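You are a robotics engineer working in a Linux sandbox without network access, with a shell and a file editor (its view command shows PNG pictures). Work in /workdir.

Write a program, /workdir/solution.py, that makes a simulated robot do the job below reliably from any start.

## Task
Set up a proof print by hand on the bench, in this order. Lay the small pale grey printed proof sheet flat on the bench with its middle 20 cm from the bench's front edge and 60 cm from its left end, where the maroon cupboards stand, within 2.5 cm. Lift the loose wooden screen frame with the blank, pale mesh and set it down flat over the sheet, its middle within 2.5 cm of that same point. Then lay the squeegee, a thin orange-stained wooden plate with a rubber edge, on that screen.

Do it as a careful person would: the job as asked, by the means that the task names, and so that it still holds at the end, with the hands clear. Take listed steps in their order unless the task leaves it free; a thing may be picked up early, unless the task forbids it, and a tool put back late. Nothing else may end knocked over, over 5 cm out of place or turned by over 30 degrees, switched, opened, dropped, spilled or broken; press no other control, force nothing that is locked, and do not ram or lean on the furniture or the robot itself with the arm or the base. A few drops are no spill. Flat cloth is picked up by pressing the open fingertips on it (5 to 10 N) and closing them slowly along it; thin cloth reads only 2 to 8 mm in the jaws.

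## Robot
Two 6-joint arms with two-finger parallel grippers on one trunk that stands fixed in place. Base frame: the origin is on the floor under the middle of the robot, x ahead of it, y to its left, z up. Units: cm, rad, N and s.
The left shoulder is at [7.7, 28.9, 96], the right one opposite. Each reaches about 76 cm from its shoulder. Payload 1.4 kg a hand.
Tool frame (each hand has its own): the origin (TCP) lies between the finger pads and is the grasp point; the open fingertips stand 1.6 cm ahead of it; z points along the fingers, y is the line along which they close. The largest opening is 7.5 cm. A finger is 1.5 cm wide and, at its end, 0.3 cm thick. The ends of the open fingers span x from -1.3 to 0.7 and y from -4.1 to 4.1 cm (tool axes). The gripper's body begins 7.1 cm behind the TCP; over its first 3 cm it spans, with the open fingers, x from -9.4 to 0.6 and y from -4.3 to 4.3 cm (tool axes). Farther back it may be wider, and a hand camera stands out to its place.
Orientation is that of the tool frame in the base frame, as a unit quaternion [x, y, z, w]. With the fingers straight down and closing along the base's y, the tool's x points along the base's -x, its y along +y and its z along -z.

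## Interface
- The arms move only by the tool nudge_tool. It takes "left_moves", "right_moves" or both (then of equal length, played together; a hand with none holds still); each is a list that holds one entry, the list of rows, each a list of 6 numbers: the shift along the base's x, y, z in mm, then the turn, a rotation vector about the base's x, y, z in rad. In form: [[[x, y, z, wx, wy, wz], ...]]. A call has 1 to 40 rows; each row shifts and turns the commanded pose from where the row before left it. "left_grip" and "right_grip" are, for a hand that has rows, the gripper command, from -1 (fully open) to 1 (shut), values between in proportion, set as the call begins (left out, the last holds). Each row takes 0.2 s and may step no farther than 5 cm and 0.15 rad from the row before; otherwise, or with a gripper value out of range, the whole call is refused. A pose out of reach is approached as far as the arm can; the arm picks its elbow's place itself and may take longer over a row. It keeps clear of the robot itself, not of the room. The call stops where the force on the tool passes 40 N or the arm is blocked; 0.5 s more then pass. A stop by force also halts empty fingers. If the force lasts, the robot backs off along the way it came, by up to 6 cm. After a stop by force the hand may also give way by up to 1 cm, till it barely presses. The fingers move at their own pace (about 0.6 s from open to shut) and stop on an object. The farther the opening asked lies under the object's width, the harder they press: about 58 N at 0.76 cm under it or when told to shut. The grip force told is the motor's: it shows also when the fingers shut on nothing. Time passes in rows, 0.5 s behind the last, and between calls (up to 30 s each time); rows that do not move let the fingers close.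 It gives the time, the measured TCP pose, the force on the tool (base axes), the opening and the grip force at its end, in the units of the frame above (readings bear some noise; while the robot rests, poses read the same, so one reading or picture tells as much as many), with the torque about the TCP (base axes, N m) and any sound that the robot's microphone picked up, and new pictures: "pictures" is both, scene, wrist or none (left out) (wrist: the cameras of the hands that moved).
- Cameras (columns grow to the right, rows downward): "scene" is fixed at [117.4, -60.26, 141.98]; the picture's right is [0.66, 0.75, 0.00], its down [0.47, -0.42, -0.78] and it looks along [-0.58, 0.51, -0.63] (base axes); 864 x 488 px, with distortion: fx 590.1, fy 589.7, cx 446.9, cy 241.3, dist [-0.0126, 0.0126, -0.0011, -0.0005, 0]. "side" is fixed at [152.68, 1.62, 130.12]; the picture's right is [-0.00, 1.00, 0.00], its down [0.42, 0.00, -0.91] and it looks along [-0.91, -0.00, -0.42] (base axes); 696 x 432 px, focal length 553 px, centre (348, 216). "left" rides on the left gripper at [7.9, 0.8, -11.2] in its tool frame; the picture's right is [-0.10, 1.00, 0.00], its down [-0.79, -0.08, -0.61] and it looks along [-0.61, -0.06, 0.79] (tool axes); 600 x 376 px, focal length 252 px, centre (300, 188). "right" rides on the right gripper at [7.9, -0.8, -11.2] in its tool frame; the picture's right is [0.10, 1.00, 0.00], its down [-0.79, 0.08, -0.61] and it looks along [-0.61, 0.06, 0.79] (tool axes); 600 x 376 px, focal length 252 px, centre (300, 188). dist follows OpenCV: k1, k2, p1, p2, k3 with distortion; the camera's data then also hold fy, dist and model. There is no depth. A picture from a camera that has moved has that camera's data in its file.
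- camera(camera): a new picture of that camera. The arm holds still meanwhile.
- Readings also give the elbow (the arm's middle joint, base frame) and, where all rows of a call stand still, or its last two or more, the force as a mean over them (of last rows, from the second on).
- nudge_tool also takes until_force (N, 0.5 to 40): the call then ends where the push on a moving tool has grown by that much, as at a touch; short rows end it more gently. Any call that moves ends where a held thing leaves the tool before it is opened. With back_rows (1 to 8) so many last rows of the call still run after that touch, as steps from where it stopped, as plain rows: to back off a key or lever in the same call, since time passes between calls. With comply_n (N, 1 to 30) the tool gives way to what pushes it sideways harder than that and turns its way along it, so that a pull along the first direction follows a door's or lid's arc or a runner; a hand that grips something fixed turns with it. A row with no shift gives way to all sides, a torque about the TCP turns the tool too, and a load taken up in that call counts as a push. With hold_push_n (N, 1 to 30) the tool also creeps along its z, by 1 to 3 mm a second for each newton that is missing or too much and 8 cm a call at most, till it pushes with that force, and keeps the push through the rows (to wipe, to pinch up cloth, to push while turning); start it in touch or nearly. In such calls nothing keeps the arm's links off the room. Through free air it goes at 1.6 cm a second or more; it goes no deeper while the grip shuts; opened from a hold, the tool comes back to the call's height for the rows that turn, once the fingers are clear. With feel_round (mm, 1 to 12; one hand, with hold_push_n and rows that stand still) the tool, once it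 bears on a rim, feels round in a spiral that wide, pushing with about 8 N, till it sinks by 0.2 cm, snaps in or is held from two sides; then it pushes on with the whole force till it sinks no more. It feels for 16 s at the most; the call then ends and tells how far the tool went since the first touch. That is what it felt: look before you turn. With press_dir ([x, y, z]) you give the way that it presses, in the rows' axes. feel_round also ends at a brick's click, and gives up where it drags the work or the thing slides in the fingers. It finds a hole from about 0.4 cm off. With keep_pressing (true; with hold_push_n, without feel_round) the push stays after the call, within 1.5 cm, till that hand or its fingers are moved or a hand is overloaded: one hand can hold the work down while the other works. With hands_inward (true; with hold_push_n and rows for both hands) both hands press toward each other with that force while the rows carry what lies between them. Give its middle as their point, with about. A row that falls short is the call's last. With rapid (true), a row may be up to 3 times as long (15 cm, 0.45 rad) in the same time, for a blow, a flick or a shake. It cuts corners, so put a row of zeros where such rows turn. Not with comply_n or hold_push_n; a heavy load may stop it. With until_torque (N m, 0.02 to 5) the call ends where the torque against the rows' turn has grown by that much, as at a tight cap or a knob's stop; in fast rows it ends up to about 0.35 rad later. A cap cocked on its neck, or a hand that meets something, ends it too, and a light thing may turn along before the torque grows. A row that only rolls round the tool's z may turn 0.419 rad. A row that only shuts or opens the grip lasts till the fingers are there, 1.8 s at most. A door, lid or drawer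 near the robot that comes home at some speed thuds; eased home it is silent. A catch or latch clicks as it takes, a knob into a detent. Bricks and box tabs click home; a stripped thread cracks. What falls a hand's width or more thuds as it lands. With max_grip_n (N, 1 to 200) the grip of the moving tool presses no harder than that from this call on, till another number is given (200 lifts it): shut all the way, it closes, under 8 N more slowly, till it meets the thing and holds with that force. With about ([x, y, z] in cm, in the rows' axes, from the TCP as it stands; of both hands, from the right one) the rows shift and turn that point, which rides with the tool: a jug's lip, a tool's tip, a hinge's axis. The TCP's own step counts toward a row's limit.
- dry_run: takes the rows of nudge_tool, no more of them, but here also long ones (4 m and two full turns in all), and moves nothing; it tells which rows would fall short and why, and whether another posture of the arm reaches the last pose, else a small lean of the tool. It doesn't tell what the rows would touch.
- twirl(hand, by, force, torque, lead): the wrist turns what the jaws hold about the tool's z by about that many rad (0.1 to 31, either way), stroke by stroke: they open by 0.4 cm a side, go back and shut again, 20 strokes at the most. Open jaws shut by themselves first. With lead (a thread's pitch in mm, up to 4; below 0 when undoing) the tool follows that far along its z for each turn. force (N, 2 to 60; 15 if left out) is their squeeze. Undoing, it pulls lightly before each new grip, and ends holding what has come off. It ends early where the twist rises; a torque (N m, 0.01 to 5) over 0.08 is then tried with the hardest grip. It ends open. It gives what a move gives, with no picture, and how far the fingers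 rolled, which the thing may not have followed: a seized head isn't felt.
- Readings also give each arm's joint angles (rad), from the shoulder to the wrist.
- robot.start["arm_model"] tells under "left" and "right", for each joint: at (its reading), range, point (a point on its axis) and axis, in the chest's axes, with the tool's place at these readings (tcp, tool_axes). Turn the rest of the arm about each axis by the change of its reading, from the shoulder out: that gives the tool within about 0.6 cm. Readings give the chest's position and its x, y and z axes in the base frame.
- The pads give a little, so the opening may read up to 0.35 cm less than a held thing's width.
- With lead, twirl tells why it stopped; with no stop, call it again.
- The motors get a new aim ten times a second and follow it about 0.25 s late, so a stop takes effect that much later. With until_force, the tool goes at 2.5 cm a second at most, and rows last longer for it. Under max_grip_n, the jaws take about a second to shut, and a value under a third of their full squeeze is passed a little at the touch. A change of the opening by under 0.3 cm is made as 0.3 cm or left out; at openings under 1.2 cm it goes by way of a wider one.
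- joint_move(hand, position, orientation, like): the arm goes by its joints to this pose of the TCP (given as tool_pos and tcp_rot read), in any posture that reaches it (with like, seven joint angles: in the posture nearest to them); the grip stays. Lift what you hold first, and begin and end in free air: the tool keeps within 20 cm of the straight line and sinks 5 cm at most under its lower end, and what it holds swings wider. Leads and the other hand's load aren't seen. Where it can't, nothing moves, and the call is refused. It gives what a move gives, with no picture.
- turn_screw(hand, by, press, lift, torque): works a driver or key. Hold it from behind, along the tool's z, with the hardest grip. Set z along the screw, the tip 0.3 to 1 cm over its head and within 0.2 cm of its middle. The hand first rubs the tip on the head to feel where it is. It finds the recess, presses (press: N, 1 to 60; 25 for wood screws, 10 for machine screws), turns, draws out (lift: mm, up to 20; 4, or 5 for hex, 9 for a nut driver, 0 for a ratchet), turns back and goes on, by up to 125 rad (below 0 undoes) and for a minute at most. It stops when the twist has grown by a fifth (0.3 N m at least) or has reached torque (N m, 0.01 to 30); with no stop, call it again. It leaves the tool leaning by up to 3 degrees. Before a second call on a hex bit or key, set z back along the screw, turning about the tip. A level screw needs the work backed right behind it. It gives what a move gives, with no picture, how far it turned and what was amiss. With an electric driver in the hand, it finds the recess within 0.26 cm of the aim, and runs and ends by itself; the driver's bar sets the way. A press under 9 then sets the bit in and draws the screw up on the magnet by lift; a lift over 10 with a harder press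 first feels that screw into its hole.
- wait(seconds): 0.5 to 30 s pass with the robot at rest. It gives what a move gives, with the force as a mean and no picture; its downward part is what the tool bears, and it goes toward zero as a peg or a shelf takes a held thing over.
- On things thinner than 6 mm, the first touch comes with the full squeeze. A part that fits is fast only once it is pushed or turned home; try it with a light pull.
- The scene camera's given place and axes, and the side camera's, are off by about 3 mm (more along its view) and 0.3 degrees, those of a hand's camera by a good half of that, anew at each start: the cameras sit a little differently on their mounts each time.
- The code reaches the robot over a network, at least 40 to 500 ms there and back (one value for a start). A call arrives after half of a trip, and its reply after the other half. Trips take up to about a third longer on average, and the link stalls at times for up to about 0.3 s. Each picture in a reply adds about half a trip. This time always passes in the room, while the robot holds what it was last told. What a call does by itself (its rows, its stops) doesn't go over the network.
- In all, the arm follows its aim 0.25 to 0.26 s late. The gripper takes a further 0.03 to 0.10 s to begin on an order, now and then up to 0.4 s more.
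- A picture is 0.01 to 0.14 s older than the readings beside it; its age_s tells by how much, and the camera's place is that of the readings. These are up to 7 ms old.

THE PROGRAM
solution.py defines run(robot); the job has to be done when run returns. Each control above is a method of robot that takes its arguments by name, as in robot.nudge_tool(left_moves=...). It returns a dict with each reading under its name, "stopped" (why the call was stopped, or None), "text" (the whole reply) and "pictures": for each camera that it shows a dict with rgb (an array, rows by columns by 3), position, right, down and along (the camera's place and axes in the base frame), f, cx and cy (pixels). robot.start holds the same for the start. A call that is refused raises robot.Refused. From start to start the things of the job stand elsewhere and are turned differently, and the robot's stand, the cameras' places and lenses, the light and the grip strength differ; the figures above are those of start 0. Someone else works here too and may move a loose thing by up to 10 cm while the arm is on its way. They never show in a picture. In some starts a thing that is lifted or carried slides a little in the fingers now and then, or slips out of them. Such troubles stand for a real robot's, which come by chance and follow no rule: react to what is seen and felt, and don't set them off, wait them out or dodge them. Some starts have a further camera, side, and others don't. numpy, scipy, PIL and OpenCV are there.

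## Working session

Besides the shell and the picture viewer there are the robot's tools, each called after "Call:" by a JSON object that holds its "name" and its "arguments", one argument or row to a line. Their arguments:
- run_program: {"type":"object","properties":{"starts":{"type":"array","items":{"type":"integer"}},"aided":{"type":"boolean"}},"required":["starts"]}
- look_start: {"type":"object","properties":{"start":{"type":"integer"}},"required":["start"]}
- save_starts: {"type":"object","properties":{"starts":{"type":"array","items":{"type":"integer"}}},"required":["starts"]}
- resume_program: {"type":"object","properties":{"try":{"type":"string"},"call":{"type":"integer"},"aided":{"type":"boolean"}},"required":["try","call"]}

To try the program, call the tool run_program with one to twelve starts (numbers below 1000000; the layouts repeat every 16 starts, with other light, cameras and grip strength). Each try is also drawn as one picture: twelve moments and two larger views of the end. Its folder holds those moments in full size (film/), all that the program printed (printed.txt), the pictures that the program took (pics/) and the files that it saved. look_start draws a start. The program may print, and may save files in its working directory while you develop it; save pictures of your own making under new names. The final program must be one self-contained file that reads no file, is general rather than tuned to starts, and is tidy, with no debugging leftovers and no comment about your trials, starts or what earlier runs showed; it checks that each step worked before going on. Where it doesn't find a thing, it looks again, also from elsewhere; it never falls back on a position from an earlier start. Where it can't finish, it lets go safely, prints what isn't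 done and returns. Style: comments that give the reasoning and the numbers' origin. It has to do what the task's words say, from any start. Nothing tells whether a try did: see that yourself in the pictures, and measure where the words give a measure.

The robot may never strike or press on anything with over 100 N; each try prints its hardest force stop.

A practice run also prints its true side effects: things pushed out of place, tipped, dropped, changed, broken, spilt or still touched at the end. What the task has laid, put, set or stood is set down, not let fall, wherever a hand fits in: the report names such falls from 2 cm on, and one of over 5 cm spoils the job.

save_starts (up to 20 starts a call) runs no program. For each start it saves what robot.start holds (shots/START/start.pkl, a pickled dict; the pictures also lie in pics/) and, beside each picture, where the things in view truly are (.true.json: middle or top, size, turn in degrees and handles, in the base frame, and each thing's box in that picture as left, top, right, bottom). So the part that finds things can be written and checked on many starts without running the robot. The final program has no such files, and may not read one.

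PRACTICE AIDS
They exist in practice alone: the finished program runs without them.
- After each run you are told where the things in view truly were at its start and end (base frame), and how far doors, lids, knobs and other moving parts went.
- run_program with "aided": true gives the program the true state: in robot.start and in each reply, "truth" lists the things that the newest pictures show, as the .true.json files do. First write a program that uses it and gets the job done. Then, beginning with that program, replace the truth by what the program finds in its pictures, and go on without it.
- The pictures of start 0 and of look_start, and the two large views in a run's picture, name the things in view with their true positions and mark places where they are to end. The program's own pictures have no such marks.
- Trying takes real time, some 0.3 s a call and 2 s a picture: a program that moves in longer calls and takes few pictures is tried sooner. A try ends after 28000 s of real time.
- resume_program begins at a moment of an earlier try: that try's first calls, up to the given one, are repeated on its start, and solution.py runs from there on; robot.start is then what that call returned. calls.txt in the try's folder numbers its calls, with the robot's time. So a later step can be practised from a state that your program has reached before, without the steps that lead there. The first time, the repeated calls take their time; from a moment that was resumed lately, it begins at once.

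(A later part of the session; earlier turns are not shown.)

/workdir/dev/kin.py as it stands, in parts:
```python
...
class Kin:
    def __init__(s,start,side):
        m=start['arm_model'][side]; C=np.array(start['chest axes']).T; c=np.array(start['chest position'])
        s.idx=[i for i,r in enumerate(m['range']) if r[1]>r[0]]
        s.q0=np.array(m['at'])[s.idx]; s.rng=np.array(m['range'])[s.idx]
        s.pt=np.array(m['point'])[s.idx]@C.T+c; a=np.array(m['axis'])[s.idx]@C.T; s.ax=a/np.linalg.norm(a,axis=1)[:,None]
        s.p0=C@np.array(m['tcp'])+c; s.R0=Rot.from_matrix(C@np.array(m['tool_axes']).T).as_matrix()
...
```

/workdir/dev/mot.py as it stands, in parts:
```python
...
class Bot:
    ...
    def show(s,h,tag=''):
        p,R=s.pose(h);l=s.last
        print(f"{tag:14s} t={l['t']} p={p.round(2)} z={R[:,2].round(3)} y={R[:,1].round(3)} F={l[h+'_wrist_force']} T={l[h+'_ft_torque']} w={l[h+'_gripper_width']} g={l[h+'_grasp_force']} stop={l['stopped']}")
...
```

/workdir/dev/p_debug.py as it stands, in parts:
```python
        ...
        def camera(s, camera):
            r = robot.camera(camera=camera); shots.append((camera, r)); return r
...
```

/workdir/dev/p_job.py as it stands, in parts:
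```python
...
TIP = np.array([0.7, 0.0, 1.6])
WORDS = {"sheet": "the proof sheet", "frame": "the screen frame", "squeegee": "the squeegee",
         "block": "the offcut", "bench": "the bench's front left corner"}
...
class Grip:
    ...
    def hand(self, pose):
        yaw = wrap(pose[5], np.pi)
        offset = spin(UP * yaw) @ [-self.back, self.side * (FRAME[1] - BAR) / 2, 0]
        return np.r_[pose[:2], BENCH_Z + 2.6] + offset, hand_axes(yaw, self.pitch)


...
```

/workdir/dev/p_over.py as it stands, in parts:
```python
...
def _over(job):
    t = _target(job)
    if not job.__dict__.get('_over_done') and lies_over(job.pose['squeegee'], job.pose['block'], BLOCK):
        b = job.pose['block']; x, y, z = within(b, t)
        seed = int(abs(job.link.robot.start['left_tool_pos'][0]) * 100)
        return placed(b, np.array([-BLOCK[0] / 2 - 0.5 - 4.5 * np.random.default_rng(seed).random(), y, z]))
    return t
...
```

View /workdir/runs/016_start9/film.png

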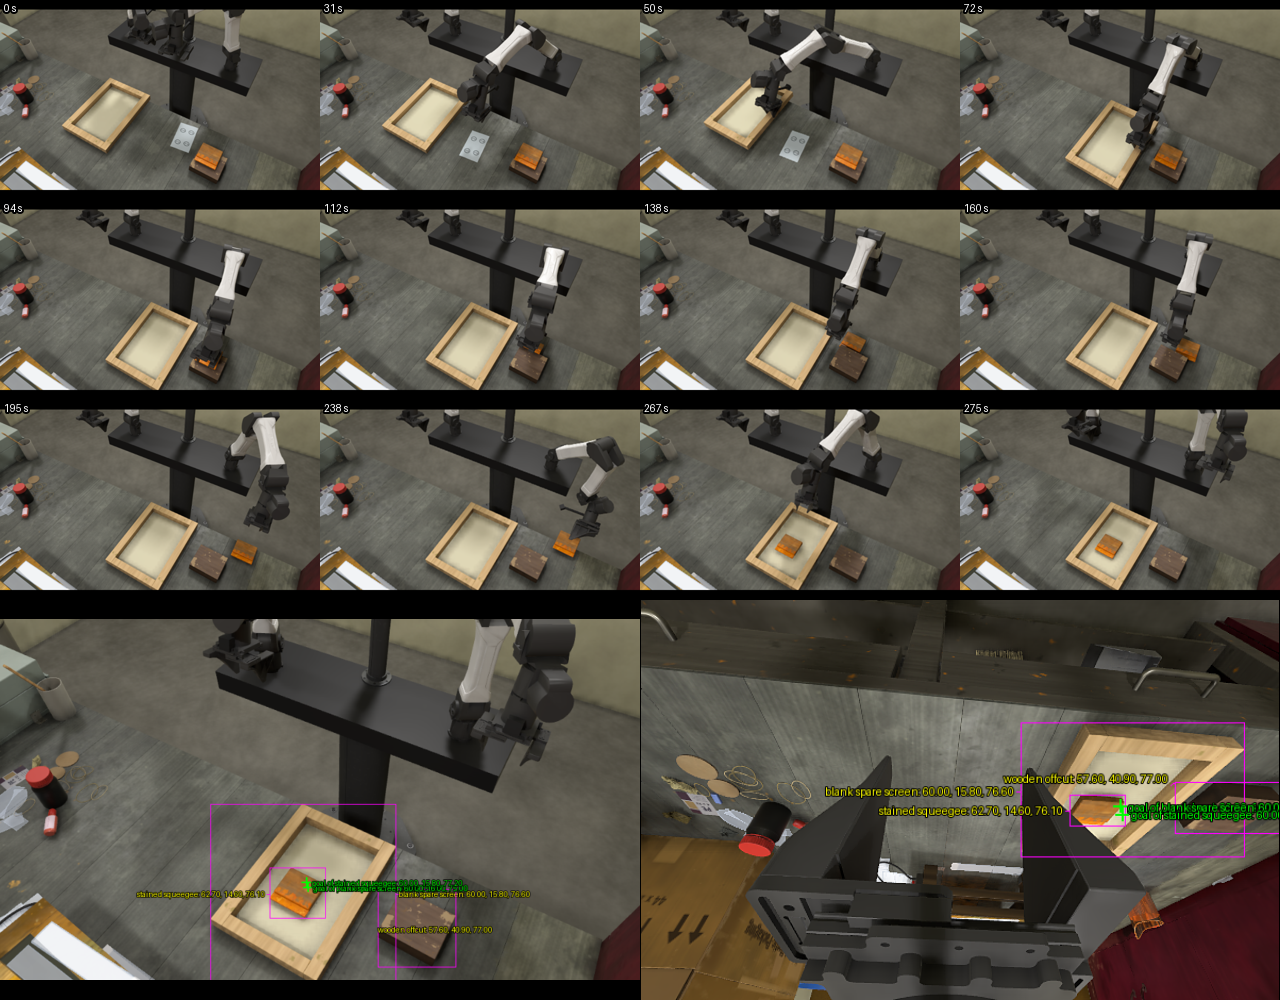

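```bash
cd /workdir/dev && mkdir -p v3 && cp p_arm.py p_see.py p_eyes.py p_job.py v3/ && cat > p_arm.py <<'EOF'
"""Sets up a proof print: the sheet on its mark, the screen frame over it, the squeegee on the screen.

The program looks, does the first step that the pictures show to be still open, and looks again. So every step is
checked, and a slip, or a thing that someone has moved, only means that a step is done once more.

Things are found by fitting the edges of their known shapes to the pictures. The scene camera is the reference.
Fitting a hand's picture to the same things tells where that hand truly is, which its soft joints do not.

Units are cm, rad and N; only a hand's pitch and roll are in degrees. A thing's "pose" is six numbers in the base
frame: its middle and its rotation vector. A hand's "axes" are the columns of a rotation matrix.
"""
from contextlib import suppress
from itertools import product

import cv2
import numpy as np
from scipy.spatial import ConvexHull
from scipy.spatial.transform import Rotation

# The bench's height and the things' own measures. Where they stand is always taken from the pictures.
BENCH_Z = 75.0
SHEET = np.array([14.0, 8.8, 0.1])
FRAME = np.array([36.0, 26.0, 3.2])
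BAR = 3.0  # width of the frame's bars
MESH = 0.25  # height of the mesh over the bench
SQUEEGEE = np.array([8.9, 9.2, 1.7])
BLOCK = np.array([11.0, 12.5, 4.0])  # the loose offcut on which the squeegee is kept
SIZES = {"frame": FRAME, "sheet": SHEET, "block": BLOCK, "squeegee": SQUEEGEE}
WORDS = {"sheet": "the proof sheet", "frame": "the screen frame", "squeegee": "the squeegee",
         "block": "the offcut", "bench": "the bench's front left corner"}
UP = np.array([0.0, 0.0, 1.0])


class Stuck(Exception):
    """The job cannot go on."""


class Retry(Exception):
    """This attempt at a step has failed; the step begins again with a new look."""


# ---- Geometry ----

def spin(vector):
    """The matrix of a rotation vector."""
    return cv2.Rodrigues(np.asarray(vector, float))[0]


def spin_of(matrix):
    """The rotation vector of a matrix."""
    return Rotation.from_matrix(matrix).as_rotvec()


def heading(yaw):
    return np.array([np.cos(yaw), np.sin(yaw), 0.0])


def wrap(angle, period):
    """The equivalent angle nearest to zero."""
    return (angle + period / 2) % period - period / 2


def distance(first, second):
    """The level distance between two points or poses."""
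    return np.linalg.norm(first[:2] - second[:2])


def toward(first, second):
    """The level direction from one point or pose to another."""
    return np.r_[second[:2] - first[:2], 0] / max(distance(first, second), 1e-6)


def box(size, middle=(0, 0, 0)):
    """The eight corners of a box."""
    return np.array(list(product((-0.5, 0.5), repeat=3))) * size + middle


def placed(pose, points):
    """From a thing's own coordinates to the base frame."""
    return points @ spin(pose[3:]).T + pose[:3]


def within(pose, points):
    """From the base frame to a thing's own coordinates."""
    return (points - pose[:3]) @ spin(pose[3:])


def tilt(pose):
    return np.arccos(np.clip(spin(pose[3:])[2, 2], -1, 1))


def lies_over(point, pose, size, margin=0.0):
    """Whether a point is over a thing, and at least the margin inside its rim."""
    return (np.abs(within(pose, point[:3])[:2]) < size[:2] / 2 - margin).all()


def outline(pose, size):
    """A thing's corners as seen from above."""
    return placed(pose, box(size))[:, :2]


def gap(first, second):
    """The free room between two outlines, taken as convex; below zero where they overlap."""
    normals = np.vstack([ConvexHull(points).equations[:, :2] for points in (first, second)])
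    a, b = first @ normals.T, second @ normals.T
    return np.maximum(a.min(0) - b.max(0), b.min(0) - a.max(0)).max()


# ---- Arms ----

LEVER = 20.0  # about the length of a hand: weighs an error of angle against one of place
TIP = np.array([0.7, 0.0, 1.6])  # the corner of the fingertips that is lowest when the hand is pitched (tool axes)


def hand_axes(yaw, pitch, roll=0.0):
    """Fingers straight down and closing along y; then rolled about themselves, raised to point ahead, and yawed."""
    down = np.diag([-1.0, 1.0, -1.0])
    return spin(UP * yaw) @ spin([0, -np.radians(pitch), 0]) @ down @ spin(UP * np.radians(roll))


class Link:
    """The robot with its newest readings."""

    def __init__(self, robot):
        self.robot, self.readings = robot, robot.start


class Arm:
    """One arm: what it reaches, what it hides from the cameras, and its moves."""

    def __init__(self, link, side):
        self.link, self.side = link, side
        start = link.robot.start
        model = start["arm_model"][side]
        chest, origin = np.array(start["chest axes"]).T, np.array(start["chest position"])
        self.joints = [i for i, (low, high) in enumerate(model["range"]) if high > low]  # one of the seven is fixed
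        self.home = np.array(model["at"])[self.joints]
        self.limits = np.array(model["range"])[self.joints]
        self.points = np.array(model["point"])[self.joints] @ chest.T + origin
        self.axes = np.array(model["axis"])[self.joints] @ chest.T
        self.tcp = chest @ model["tcp"] + origin
        self.tool = spin(spin_of(chest @ np.array(model["tool_axes"]).T))
        self.fix = np.zeros(6)  # shift and turn from the hand's read pose to its seen one, kept up by Eyes
        self.aim = self.read_pose  # the pose commanded since the last mark()

    def forward(self, angles):
        """The tool's place and axes and the joints' points and axes at these joint angles."""
        turn, shift, points, axes = np.eye(3), np.zeros(3), [], []
        for point, axis, angle in zip(self.points, self.axes, angles - self.home):
            points.append(turn @ point + shift)
            axes.append(turn @ axis)
            step = spin(axis * angle)
            shift, turn = shift + turn @ (point - step @ point), turn @ step
        return turn @ self.tcp + shift, turn @ self.tool, np.array(points), np.array(axes)

    def solve(self, place, axes):
        """Joint angles for a pose by damped least squares, in short steps that keep the posture; None if none."""
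        angles = self.home.copy()
        for _ in range(40):
            tcp, tool, points, joint_axes = self.forward(angles)
            miss = np.r_[place - tcp, LEVER * cv2.Rodrigues(axes @ tool.T)[0].ravel()]
            if np.linalg.norm(miss) < 0.05:
                return angles
            jacobian = np.vstack([np.cross(joint_axes, tcp - points).T, LEVER * joint_axes.T])
            step = jacobian.T @ np.linalg.solve(jacobian @ jacobian.T + np.eye(6), miss)
            angles = np.clip(angles + step * min(1, 0.4 / np.abs(step).max()), *self.limits.T)
        return None

    def reaches(self, place, axes, elbow=0.85):
        """Whether a pose leaves the elbow bent and 0.1 rad to spare in every joint, as room to make up for sag."""
        angles = self.solve(place, axes)
        if angles is None or angles[2] < elbow:
            return False
        return min((angles - self.limits[:, 0]).min(), (self.limits[:, 1] - angles).min()) > 0.1

    def parts(self, hand_only):
        """Convex parts that cover the fingers and the gripper's body, or those with wrist, camera and links.

        The measures are those of the robot's description, rounded up.
        """
        tcp, axes = self.read_pose
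        inner = self.width / 2
        parts = [np.vstack([box((1.6, 0.7, 0.1), (-0.2, side * (inner + 0.1), 1.8)),
                            box((5.0, 3.2, 0.1), (-1.5, side * (inner + 1.4), -6.5))]) for side in (-1, 1)]
        parts.append(box((11.5, 9.0, 3.5), (-3.9, 0, -8.3)))
        if hand_only:
            return [part @ axes.T + tcp for part in parts]
        parts += [box((9, 9, 9), (-4.3, 0, -12)), box((9, 5, 5), (6, 0, -11.2))]
        joints = self.forward(np.array(self.read("joint angles"))[self.joints])[2]
        links = [np.vstack([box(8, a), box(8, b)]) for a, b in zip(joints, joints[1:])]
        return [part @ axes.T + tcp for part in parts] + links

    def read(self, name):
        return self.link.readings[f"{self.side}_{name}"]

    @property
    def read_pose(self):
        """The hand's place and axes as the motors tell them."""
        return np.array(self.read("tool_pos")), Rotation.from_quat(self.read("tcp_rot")).as_matrix()

    @property
    def pose(self):
        """The hand's place and axes, corrected by what its camera has last seen."""
        place, axes = self.read_pose
        return place + self.fix[:3], spin(self.fix[3:]) @ axes

    @property
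    def width(self):
        return self.read("gripper_width")

    def nudge(self, shift=(0, 0, 0), turn=(0, 0, 0), step=2.5, rest=0, width=None, **options):
        """One straight move of `step` cm a row (0.2 s), then `rest` rows at a stand; `width` sets the opening."""
        shift, turn = np.asarray(shift, float), np.asarray(turn, float)
        count = max(1, np.linalg.norm(shift) / step, np.linalg.norm(turn) / min(0.1, step / LEVER))
        count = min(int(np.ceil(count)), 40 - rest)  # a call holds 40 rows
        options[f"{self.side}_moves"] = [[(np.r_[10 * shift, turn] / count).tolist()] * count + [[0.0] * 6] * rest]
        if width is not None:
            options[f"{self.side}_grip"] = float(np.clip(1 - width / 3.75, -1, 1))  # -1 is 7.5 cm, 1 is shut
        reply = self.link.readings = self.link.robot.nudge_tool(**options)
        self.aim = self.aim[0] + shift, spin(turn) @ self.aim[1]
        if reply["stopped"]:
            self.mark()
            raise Retry(f"the {self.side} arm was stopped: {reply['stopped']}")

    def move(self, place, axes, tolerance=0.3, tries=3, **options):
        """Goes to a pose, makes up for what the soft joints leave undone, and returns the miss that remains."""
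        for attempt in range(tries):
            now, now_axes = self.pose
            shift, turn = place - now, spin_of(axes @ now_axes.T)
            if attempt and max(np.linalg.norm(shift), LEVER * np.linalg.norm(turn)) < tolerance:
                break
            self.nudge(shift, turn, **options)
        return place - self.pose[0]

    def mark(self):
        """Notes that the arm is free of load now, for relax()."""
        self.aim = self.read_pose

    def relax(self, further=(0, 0, 0), **options):
        """Takes back the lead that the command has gained over the hand since mark(), and with it the push."""
        place, axes = self.read_pose
        self.nudge(place - self.aim[0] + further, spin_of(axes @ self.aim[1].T), **options)

    def touch_down(self, force, rows=6):
        """Creeps down till the hand, or what it holds, bears on something with that force."""
        self.nudge(rest=rows, hold_push_n=force, press_dir=[0, 0, -1])

    def rise(self, height):
        place, axes = self.pose
        if place[2] < height - 1:
            self.move(np.r_[place[:2], height], axes, tolerance=1.5)

    def stand(self, place, pitch):
        """Takes the open hand to a place in free air, rising first: nothing of the job stands 12 cm high."""
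        self.rise(BENCH_Z + 12)
        place, axes = np.array(place, float), hand_axes(0, pitch)
        now, now_axes = self.pose
        if max(np.linalg.norm(place - now), LEVER * np.linalg.norm(spin_of(axes @ now_axes.T))) > 3:
            self.move(place, axes, tolerance=3, tries=2, step=4, width=7.5)

    def park(self):
        """Waits high up and outside its own shoulder, out of the other arm's way."""
        self.stand((27, 40 if self.side == "left" else -36, 100), 8)
EOF
cat > p_see.py <<'EOF'


# ---- Shapes ----

class Shape:
    """A solid thing made of convex parts, with samples along its edges.

    `tone` names its colour in View.tones. `fill` are parts that hide what is behind them but show no edge.
    """

    def __init__(self, parts, tone, spacing, fill=()):
        self.tone, samples = tone, []
        hulls = [ConvexHull(corners) for corners in parts]
        self.planes = [hull.equations for hull in hulls]
        for hull in hulls:
            for face, others in enumerate(hull.neighbors):
                for other in others[others > face]:
                    first, second = hull.equations[[face, other], :3]
                    a, b = hull.points[np.intersect1d(hull.simplices[face], hull.simplices[other])]
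                    # There is no edge between two triangles of one flat face, nor where another part goes on.
                    count = int(np.linalg.norm(b - a) / spacing) if first @ second < 0.9999 else 0
                    for point in a + np.outer((np.arange(count) + 0.5) / count, b - a):
                        if not any(self.holds(point + side * (first - second)) for side in (-0.05, 0.05)):
                            samples.append((point, (b - a) / np.linalg.norm(b - a), first, second))
        self.samples = np.array(samples)
        self.planes += [ConvexHull(corners).equations for corners in fill]

    def holds(self, point):
        return any((planes @ np.r_[point, 1] < 0).all() for planes in self.planes)

    def edges(self, eye, creases):
        """The samples that the eye sees, with the directions along their edge and outward.

        These are the silhouette, and with `creases` also the level, square edges between two faces in view.
        """
        point, along, first, second = self.samples.transpose(1, 0, 2)
        ray = point - eye
        faces = ((ray * first).sum(1) < 0).astype(int) + ((ray * second).sum(1) < 0)
        out = np.cross(ray, along)
        out *= (np.sign((out * (first + second)).sum(1)) / np.linalg.norm(out, axis=1))[:, None]
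        if creases:
            sharp = (faces == 2) & (np.abs((first * second).sum(1)) < 0.1) & (np.abs(along[:, 2]) < 0.1)
            keep = ((faces == 1) | sharp) & ~self.blocks(eye, point, 0.99)
        else:
            keep = (faces == 1) & ~self.blocks(eye, point + 0.3 * out, 2.0)
        return point[keep], along[keep], out[keep]

    def blocks(self, eye, points, farthest):
        """Which rays from the eye meet the thing within `farthest` times the way to their point."""
        hit = np.zeros(len(points), bool)
        for planes in self.planes:
            rate = (points - eye) @ planes[:, :3].T + 1e-9
            when = -(planes[:, :3] @ eye + planes[:, 3]) / rate
            enter, leave = np.where(rate < 0, when, 0).max(1), np.where(rate > 0, when, farthest).min(1)
            hit |= (enter < leave) & (enter < farthest)
        return hit


class Outline:
    """A flat thing, given by its corners counter-clockwise. It serves as a Shape that hides nothing."""

    def __init__(self, corners, tone, spacing):
        self.tone, samples = tone, []
        for a, b in zip(np.array(corners, float), np.array(corners[1:], float)):
            count, along = int(np.linalg.norm(b - a) / spacing), (b - a) / np.linalg.norm(b - a)
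            samples += [(a + (b - a) * (i + 0.5) / count, along, np.cross(along, UP)) for i in range(count)]
        self.samples = np.array(samples)

    def edges(self, eye, creases):
        return self.samples.transpose(1, 0, 2)

    def blocks(self, eye, points, farthest):
        return np.zeros(len(points), bool)


class BenchCorner(Outline):
    """The bench's left end and front edge. Each counts only from above the top, where it hides the bench's side."""

    def edges(self, eye, creases):
        point, along, out = super().edges(eye, creases)
        keep = np.where(out[:, 1] > 0.5, eye[1] < 0, eye[0] < 0)
        return point[keep], along[keep], out[keep]


def squeegee_corners():
    """The chamfered plate tapers to its rubber edge: sections as (x, half width, half thickness)."""
    section = [(-4.45, 4.3, 0.6), (-4.2, 4.6, 0.6), (-4.2, 4.3, 0.85), (2.0, 4.6, 0.6), (2.0, 4.3, 0.85),
               (3.7, 4.6, 0.35), (3.7, 4.3, 0.6), (4.45, 4.5, 0.25)]
    return np.array([(x, y * side, z * face) for x, y, z in section for side in (-1, 1) for face in (-1, 1)])


def frame_bars():
    length, width, height = FRAME - (0, 0, MESH)
    long_bars = [box((length, BAR, height), (0, side * (width - BAR) / 2, MESH / 2)) for side in (-1, 1)]
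    short_bars = [box((BAR, width, height), (side * (length - BAR) / 2, 0, MESH / 2)) for side in (-1, 1)]
    return long_bars + short_bars


# The spacings give each thing some 50 to 150 samples in a picture, so that none outweighs the others in a fit.
SHAPES = {
    "frame": Shape(frame_bars(), "wood", 1.2, fill=[box((*FRAME[:2], 0.05), (0, 0, MESH - FRAME[2] / 2))]),
    "sheet": Outline(np.array([(1, 1, 0), (-1, 1, 0), (-1, -1, 0), (1, -1, 0), (1, 1, 0)]) * SHEET / 2, "pale", 0.6),
    "block": Shape([box(BLOCK)], "brown", 0.8),
    "squeegee": Shape([squeegee_corners()], "orange", 0.5),
    "bench": BenchCorner([(45, 0, 0), (0, 0, 0), (0, -120, 0)], "grey", 1.5),
}


# ---- Pictures ----

CELL = 0.75  # grid of the rough search: some three pixels of the scene camera
FINE = 6  # pixels; an edge that is known this well is told by any step in colour, a rougher one by the thing's tone

# How far a fit may expect each of the six numbers of a pose to be off. The cameras' are from the robot's
# description: 3 mm and 0.3 degrees for a fixed one, some millimetres and 2 to 6 degrees for a hand.
FIXED_CAMERA = np.array([0.4, 0.4, 0.4, 0.006, 0.006, 0.006])
HAND_CAMERA = np.array([0.5, 0.5, 0.5, 0.06, 0.06, 0.06])
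LYING = np.array([1.5, 1.5, 1e-3, 1e-4, 1e-4, 0.1])  # flat on a known height: it can only shift and yaw
FREE = np.array([1.5, 1.5, 1.5, 0.1, 0.1, 0.1])  # held or leaning


def ramp(image, low, high):
    """0 at `low`, 1 at `high`."""
    return np.clip((image - low) / (high - low), 0, 1)


def level_grid(pitch, height, xs, ys):
    x, y = np.meshgrid(np.arange(*xs, pitch), np.arange(*ys, pitch), indexing="ij")
    return np.stack([x, y, np.full_like(x, height)], axis=-1)


class View:
    """A picture and its camera. `own` is the arm that carries it, if any; `fix` corrects the camera's given pose."""

    def __init__(self, picture, arms, own, fix):
        self.picture, self.own = picture, own
        self.axes = np.array([picture[key] for key in ("right", "down", "along")], float)
        self.place = np.array(picture["position"], float)
        self.pivot = np.array(own.read("tool_pos")) if own else self.place  # so a camera's fix is also its hand's
        self.fix = np.zeros(6)  # a hand and its camera are off together, so the robot is masked as it is read
        self.free = self.clear_of(arms)
        self.fix = fix.copy()

        # Colours are logarithms of the ratio to the grey bench, which cancels the light and the camera's cast.
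        # The blur and the added 10 keep the grain in dark parts from passing for colour.
        colour = cv2.GaussianBlur(np.asarray(picture["rgb"], np.float32), (0, 0), 0.8) + 10
        red, green, blue = np.log(colour / self.bench_colour(colour)).astype(np.float32).transpose(2, 0, 1)
        self.colour = np.dstack([green, 2 * (red - green), 2 * (blue - green)])  # shadows have no hue: it counts twice
        # Each ramp runs from about the bench's side of the difference to the thing's side.
        self.tones = {
            "bright": ramp(green, 0.2, 0.55),  # the frame with its mesh
            "wood": np.maximum(ramp(green, 0.1, 0.6), ramp(red - blue, 0.1, 0.5)),  # also its shaded sides
            "pale": ramp(blue, 0.15, 0.7) * ramp(red - blue, 0.3, 0.1),  # the sheet: bright, but not yellowish
            "orange": ramp(red + green - 2 * blue, 0.6, 1.2),  # the squeegee: hardly any blue
            "warm": ramp(red - green, 0.06, 0.18) * ramp(green, 0.6, 0.4),  # the offcut: reddish and not bright
            "brown": np.maximum(ramp(red - green, 0.03, 0.2), ramp(green, -0.2, -1.0)),  # also its dark sides
            "grey": ramp(red - green, 0.5, 0.1) * ramp(green, -0.6, -0.2),  # the bench: neither maroon nor dark
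        }

    def eye(self):
        return self.pivot + spin(self.fix[3:]) @ (self.place - self.pivot) + self.fix[:3]

    def pixels(self, points):
        """Where points of the base frame show. The limits keep those far outside from folding back in."""
        seen = ((points - self.pivot - self.fix[:3]) @ spin(self.fix[3:]) + self.pivot - self.place) @ self.axes.T
        depth = np.maximum(seen[..., 2], 1e-3)
        x, y = np.clip(seen[..., 0] / depth, -3, 3), np.clip(seen[..., 1] / depth, -3, 3)
        picture = self.picture
        if picture.get("dist") is not None:
            k1, k2, p1, p2, k3 = picture["dist"]
            square = np.minimum(x * x + y * y, 2.5)
            radial = 1 + square * (k1 + square * (k2 + square * k3))
            x, y = (x * radial + 2 * p1 * x * y + p2 * (square + 2 * x * x),
                    y * radial + 2 * p2 * x * y + p1 * (square + 2 * y * y))
        return np.stack([picture["f"] * x + picture["cx"] - 0.5,
                         picture.get("fy", picture["f"]) * y + picture["cy"] - 0.5], axis=-1)

    @staticmethod
    def sample(image, pixels):
        pixels = pixels.astype(np.float32)
        return cv2.remap(image, pixels[..., 0], pixels[..., 1], cv2.INTER_LINEAR)

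    def clear_of(self, arms):
        """1 for the pixels that no part of the robot covers, else 0."""
        free = np.ones(self.picture["rgb"].shape[:2], np.float32)
        for arm in arms:
            for part in arm.parts(hand_only=arm is self.own):
                part = part[(part - self.place) @ self.axes[2] > 1]
                if len(part) > 2:
                    cv2.fillConvexPoly(free, cv2.convexHull(self.pixels(part).astype(np.int32)), 0)
        return cv2.erode(free, np.ones((5, 5)), borderType=cv2.BORDER_CONSTANT, borderValue=0)

    def bench_colour(self, colour):
        """The median of the least reddish 40 % of the working area: the things on it are warmer than the bench."""
        pixels = self.pixels(level_grid(1.0, BENCH_Z, (45, 85), (-45, 70)))
        colours = self.sample(colour, pixels)[self.sample(self.free, pixels) > 0.99]
        if len(colours) < 50:
            colours = colour.reshape(-1, 3)
        tint = np.log(colours[:, 0] / colours[:, 2])
        return np.median(colours[tint <= np.quantile(tint, 0.4)], axis=0)

    def search(self, tone, height, regions, yaws, xs, ys):
        """Slides a pattern over the picture as mapped onto a level plane; returns the best contrast and its pose.

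        `regions` gives the pattern as pairs of masks: where the tone should be, and where it should not.
        """
        pad = 32  # cells from the pattern's middle to its rim: enough for the frame at any yaw
        grid = level_grid(CELL, height, *((low - pad * CELL, high + pad * CELL) for low, high in (xs, ys)))
        pixels = self.pixels(grid)
        free = self.sample(self.free, pixels)
        layers = np.dstack([self.sample(self.tones[tone], pixels) * free, free])
        cells = level_grid(CELL, 0, *[(-pad * CELL, (pad + 0.5) * CELL)] * 2)
        best = -np.inf, None
        for yaw in yaws:
            x, y, _ = (cells @ spin(UP * yaw)).transpose(2, 0, 1)
            contrasts = []
            for masks in regions(x, y):
                inner, outer = (cv2.filter2D(layers, -1, mask / mask.sum())[pad:-pad, pad:-pad] for mask in masks)
                # Means over what is in view; the 0.1 makes a region that is nearly all hidden count against it.
                contrasts.append(inner[..., 0] / (inner[..., 1] + 0.1) - (outer[..., 0] + 0.1) / (outer[..., 1] + 0.1))
            score = np.mean(contrasts, axis=0)
            row, column = np.unravel_index(score.argmax(), score.shape)
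            if score[row, column] > best[0]:
                best = score[row, column], np.r_[grid[pad + row, pad + column], 0, 0, yaw]
        return best


def rectangle(size):
    """Search pattern for a thing: its own area against a band 2 cm wide round it."""
    def regions(x, y):
        beyond = np.maximum(np.abs(x) - size[0] / 2, np.abs(y) - size[1] / 2)
        return [(beyond < 0, (beyond > 0.4) & (beyond < 2.4))]
    return regions


def corner(x, y):
    """Search pattern for the bench's corner: a strip inside against one outside, along the front and the end."""
    front, end = (y < 0) & (y > -23), (x > 0) & (x < 23)
    return [(front & (x > 0) & (x < 4), front & (x < 0) & (x > -2)),
            (end & (y < 0) & (y > -4), end & (y > 0) & (y < 2))]


def match_edges(view, name, poses, reach):
    """Looks across each edge sample of a thing, `reach` pixels either way, for the edge in the picture.

    Returns the samples that found one, its pixels, normals and offsets, and how many samples were in view.
    """
    shape, pose, eye, fine = SHAPES[name], poses[name], view.eye(), reach <= FINE
    local, along, out = shape.edges(within(pose, eye), creases=fine)
    points, along, out = placed(pose, local), along @ spin(pose[3:]).T, out @ spin(pose[3:]).T
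    keep = np.ones(len(points), bool)
    for other, at in poses.items():
        if other != name:
            keep &= ~SHAPES[other].blocks(within(at, eye), within(at, points + 0.2 * out), 0.999)
    pixels = view.pixels(points)
    if keep.any():
        keep &= view.sample(view.free, pixels[None])[0] > 0.99
    if not keep.any():
        return None
    local, points, pixels = local[keep], points[keep], pixels[keep]
    tangent = view.pixels(points + 0.1 * along[keep]) - pixels
    tangent /= np.linalg.norm(tangent, axis=1)[:, None] + 1e-9
    normal = tangent[:, ::-1] * (1, -1)
    normal *= np.sign(((view.pixels(points + 0.1 * out[keep]) - pixels) * normal).sum(1))[:, None]

    # The profile across the edge is the mean of three lines; `drop` is its outward fall over about three pixels.
    offsets = np.arange(-reach - 3, reach + 4)
    line = pixels[:, None] + offsets[:, None] * normal[:, None]
    image = view.colour if fine else view.tones[shape.tone]
    profile = sum(view.sample(image, line + side * tangent[:, None]) for side in (-1.5, 0, 1.5)) / 3
    free = view.sample(view.free, line)
    drop = (profile[:, :-4] + profile[:, 1:-3] - profile[:, 3:-1] - profile[:, 4:]) / 2
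    if fine:
        drop = np.linalg.norm(drop, axis=2)

    # Of the peaks that stand out from the grain (0.15), a strong and near one wins; a parabola finds its top.
    middle = drop[:, 1:-1]
    peak = (middle >= drop[:, :-2]) & (middle >= drop[:, 2:]) & (np.minimum(free[:, 1:-5], free[:, 5:-1]) > 0.99)
    best = (peak * np.clip(middle, 0, 0.4 if fine else 1) / (1 + (offsets[3:-3] / (reach + 1)) ** 2)).argmax(1)
    rows = np.arange(len(best))
    before, top, after = (drop[rows, best + k] for k in range(3))
    found = peak[rows, best] & (top > 0.15)
    offset = best - reach + np.clip(0.5 * (before - after) / np.minimum(before - 2 * top + after, -1e-6), -0.5, 0.5)
    return local[found], (pixels + offset[:, None] * normal)[found], normal[found], offset[found], len(points)


def fit(views, poses, loose):
    """Adjusts, in place, the poses and cameras in `loose` till the things' edges lie on those in the pictures.

    `loose` maps a thing's name, or a view, to how far it may be off. Returns for each thing and view how many
    edge samples are met within 1.5 pixels, and how many are in view.
    """
    keys = list(loose)
    values = {key: (poses[key] if isinstance(key, str) else key.fix) for key in keys}
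    prior = np.concatenate([values[key] if isinstance(key, str) else np.zeros(6) for key in keys])
    weight = 1 / np.concatenate([loose[key] for key in keys]) ** 2

    def misses(view, name, local, pixels, normals):
        return ((view.pixels(placed(poses[name], local)) - pixels) * normals).sum(1)

    for reach in (36, 24, 14, 8, 6, 4, 3):  # the first is 8 degrees in a hand's picture: more than a hand is off
        matches, terms = [], []
        for view, name in product(views, poses):
            span = reach if view.own or reach <= FINE else FINE + 1 + reach // 6  # a fixed camera is off far less
            match = match_edges(view, name, poses, span)
            if match:
                matches.append((view, name, span, *match))
        for view, name, span, *edge, _, _ in matches:
            miss = misses(view, name, *edge)
            jacobian = np.zeros((len(miss), len(prior)))
            for key, i in product({view, name} & set(keys), range(6)):
                values[key][i] += 1e-4
                jacobian[:, 6 * keys.index(key) + i] = (misses(view, name, *edge) - miss) / 1e-4
                values[key][i] -= 1e-4
            terms.append((miss, jacobian, np.full(len(miss), max(1.0, span / 4))))
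        if not terms:
            break
        miss, jacobian, scale = (np.concatenate(parts) for parts in zip(*terms))
        drift, step = np.concatenate([values[key] for key in keys]) - prior, np.zeros(len(prior))
        for _ in range(6):  # least squares with Cauchy weights, so that shadows and prints do not pull
            trusted = jacobian.T / (1 + ((miss + jacobian @ step) / scale) ** 2) / (1.5 * scale) ** 2
            step = np.linalg.solve(trusted @ jacobian + np.diag(weight), -trusted @ miss - weight * drift)
        for key, change in zip(keys, step.reshape(-1, 6)):
            values[key] += change
    support = {name: np.zeros((len(views), 2)) for name in poses}
    for view, name, *_, offsets, count in matches:
        support[name][views.index(view)] = (np.abs(offsets) < 1.5).sum(), count
    return support
EOF
cat > p_eyes.py <<'EOF'


# ---- Finding the things ----

# How the squeegee can lie, as (height over the bench, lean about x, lean about y): on the offcut, on the bench,
# bridging from the offcut to the frame, or with one side up on either, which leans it by about half a radian.
STANCES = [(BLOCK[2], 0, 0), (0, 0, 0), (3.6, 0.1, 0), (2.3, 0.5, 0), (2.3, -0.5, 0), (2.3, 0, -0.5), (2.3, 0, 0.5)]


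def guesses(view, name, poses, near):
    """Rough poses of a thing from one picture: within the arms' reach, or only `near` its last place."""
    if name == "bench":
        # Only the hands' cameras have the corner close by. The robot faces the bench, give or take some degrees.
        score, pose = view.search("grey", BENCH_Z, corner, np.radians(np.arange(-8, 9, 2)), (25, 60), (45, 105))
        if view.own and score > 0.45:
            yield pose
        return
    # Near is 18 cm: the 10 cm by which someone may move a thing, and as much as a push may fall short.
    xs, ys = ((middle - 18, middle + 18) for middle in poses[name][:2]) if near else ((30, 80), (-50, 80))
    tone = {"frame": "bright", "sheet": "pale", "block": "warm", "squeegee": "orange"}[name]
    size = SIZES[name]
    yaws = np.radians(np.arange(-40, 45, 10) if name in ("block", "squeegee") else np.arange(-90, 90, 10))
    for raised, *lean in STANCES if name == "squeegee" else [(0, 0, 0)]:
        # Most of what shows of a thing is its top, so the search runs just under that.
        score, pose = view.search(tone, BENCH_Z + raised + 0.85 * size[2], rectangle(size), yaws, xs, ys)
        if name == "squeegee" and not any(lean) and "block" in poses:
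            if lies_over(pose, poses["block"], BLOCK) != (raised > 0):
                continue  # it neither floats beside the offcut nor lies inside it
        if score > 0.25:  # a low bar, as the fit of the edges decides
            yield np.r_[pose[:2], BENCH_Z + raised + size[2] / 2, spin_of(spin([*lean, 0]) @ spin(pose[3:]))]


class Reading:
    """One explanation of a set of pictures: all things and cameras, except the `known`, fitted from rough poses."""

    def __init__(self, views, starts, fixes, known, held):
        self.starts, self.poses = starts, {name: pose.copy() for name, pose in starts.items()}
        for view, fix in zip(views, fixes):
            view.fix = fix.copy()
        loose = {view: HAND_CAMERA if view.own else FIXED_CAMERA for view in views}
        loose.update({name: FREE if name == held or tilt(pose) > 0.02 else LYING for name, pose in starts.items()})
        self.support = fit(views, self.poses, {key: spread for key, spread in loose.items() if key not in known})
        self.fixes = [view.fix.copy() for view in views]
        # Up to about half of the samples meet some edge by chance, so only those beyond that are a merit.
        # A tilted pose has more freedom to fit, and pays for it.
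        self.merit = sum((counts @ (1, -0.55)).sum() for counts in self.support.values())
        self.merit -= 6 * sum(tilt(pose) > 0.02 for pose in starts.values())

    def share(self, name):
        """The part of a thing's edges that the pictures bear out; a glimpse of under 30 samples counts for less."""
        met, count = self.support[name].sum(0) if name in self.support else (0, 0)
        return met / max(count, 30)

    def settles(self, name):
        """Whether a thing fits so well that no search is needed. The squeegee's stances look alike and need more."""
        return self.share(name) > (0.88 if name == "squeegee" else 0.8)

    def trusts(self, index):
        """Whether a picture fits in enough samples, and beyond chance, to tell where its camera is."""
        met, count = sum((counts[index] for counts in self.support.values()), np.zeros(2))
        return met > 0.65 * max(count, 60)


class Eyes:
    """Keeps each thing's last pose, the names of those that the newest look has `seen`, and the cameras' fixes."""

    def __init__(self, link, arms):
        self.link, self.arms = link, arms
        self.pose, self.seen = {}, set()
        self.fixes = {camera: np.zeros(6) for camera in ("scene", "left", "right")}

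    def take(self, camera, own):
        picture = self.link.robot.camera(camera=camera)["pictures"][camera]
        return View(picture, self.arms, own, self.fixes[camera])

    def look(self, *arms, held=None):
        """Looks with the scene camera and these hands. What no longer fits where it was is searched for."""
        views = [self.take("scene", None)] + [self.take(arm.side, arm) for arm in arms]
        # The look that finds the bench also settles the scene camera; from then on both are the reference.
        surveying = "bench" not in self.pose
        known = [] if surveying else [views[0], "bench"]
        given = [view.fix.copy() for view in views]
        if "frame" in self.pose and held != "frame":
            self.pose["frame"] = np.r_[self.pose["frame"][:2], BENCH_Z + FRAME[2] / 2, 0, 0, self.pose["frame"][5]]
        best = Reading(views, self.pose, given, known, held)
        # In a survey the offcut gets a second turn, once it is known what the squeegee hides of it.
        for name in [*SIZES, "block", "bench"] if surveying else SIZES:
            for index, view in enumerate(views):
                if best.settles(name) or name == held or name == "sheet" and self.covered():
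                    break
                fixes = [best.fixes[i] if best.trusts(i) else fix for i, fix in enumerate(given)]
                view.fix = fixes[index]
                for guess in guesses(view, name, best.starts, near=name in self.seen):
                    trial = Reading(views, {**best.starts, name: guess}, fixes, known, held)
                    if trial.merit > best.merit + 2:  # a tie keeps what was believed before
                        best = trial
                    if best.settles(name):
                        break
        self.seen = {name for name in best.poses if best.share(name) > 0.62}  # clearly more than chance
        self.pose.update({name: best.poses[name] for name in self.seen})
        if surveying and best.trusts(0):
            self.fixes["scene"] = best.fixes[0]
        for index, arm in enumerate(arms, 1):
            if best.trusts(index):
                self.fixes[arm.side] = arm.fix = best.fixes[index]
        return best

    def covered(self):
        """Whether the frame lies over the sheet, which then keeps the pose in which it was last seen."""
        return {"sheet", "frame"} <= set(self.pose) and gap(self.outline("sheet"), self.outline("frame")) < 0

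    def outline(self, name):
        return outline(self.pose[name], SIZES[name])
EOF
```

```text
(no output)
```

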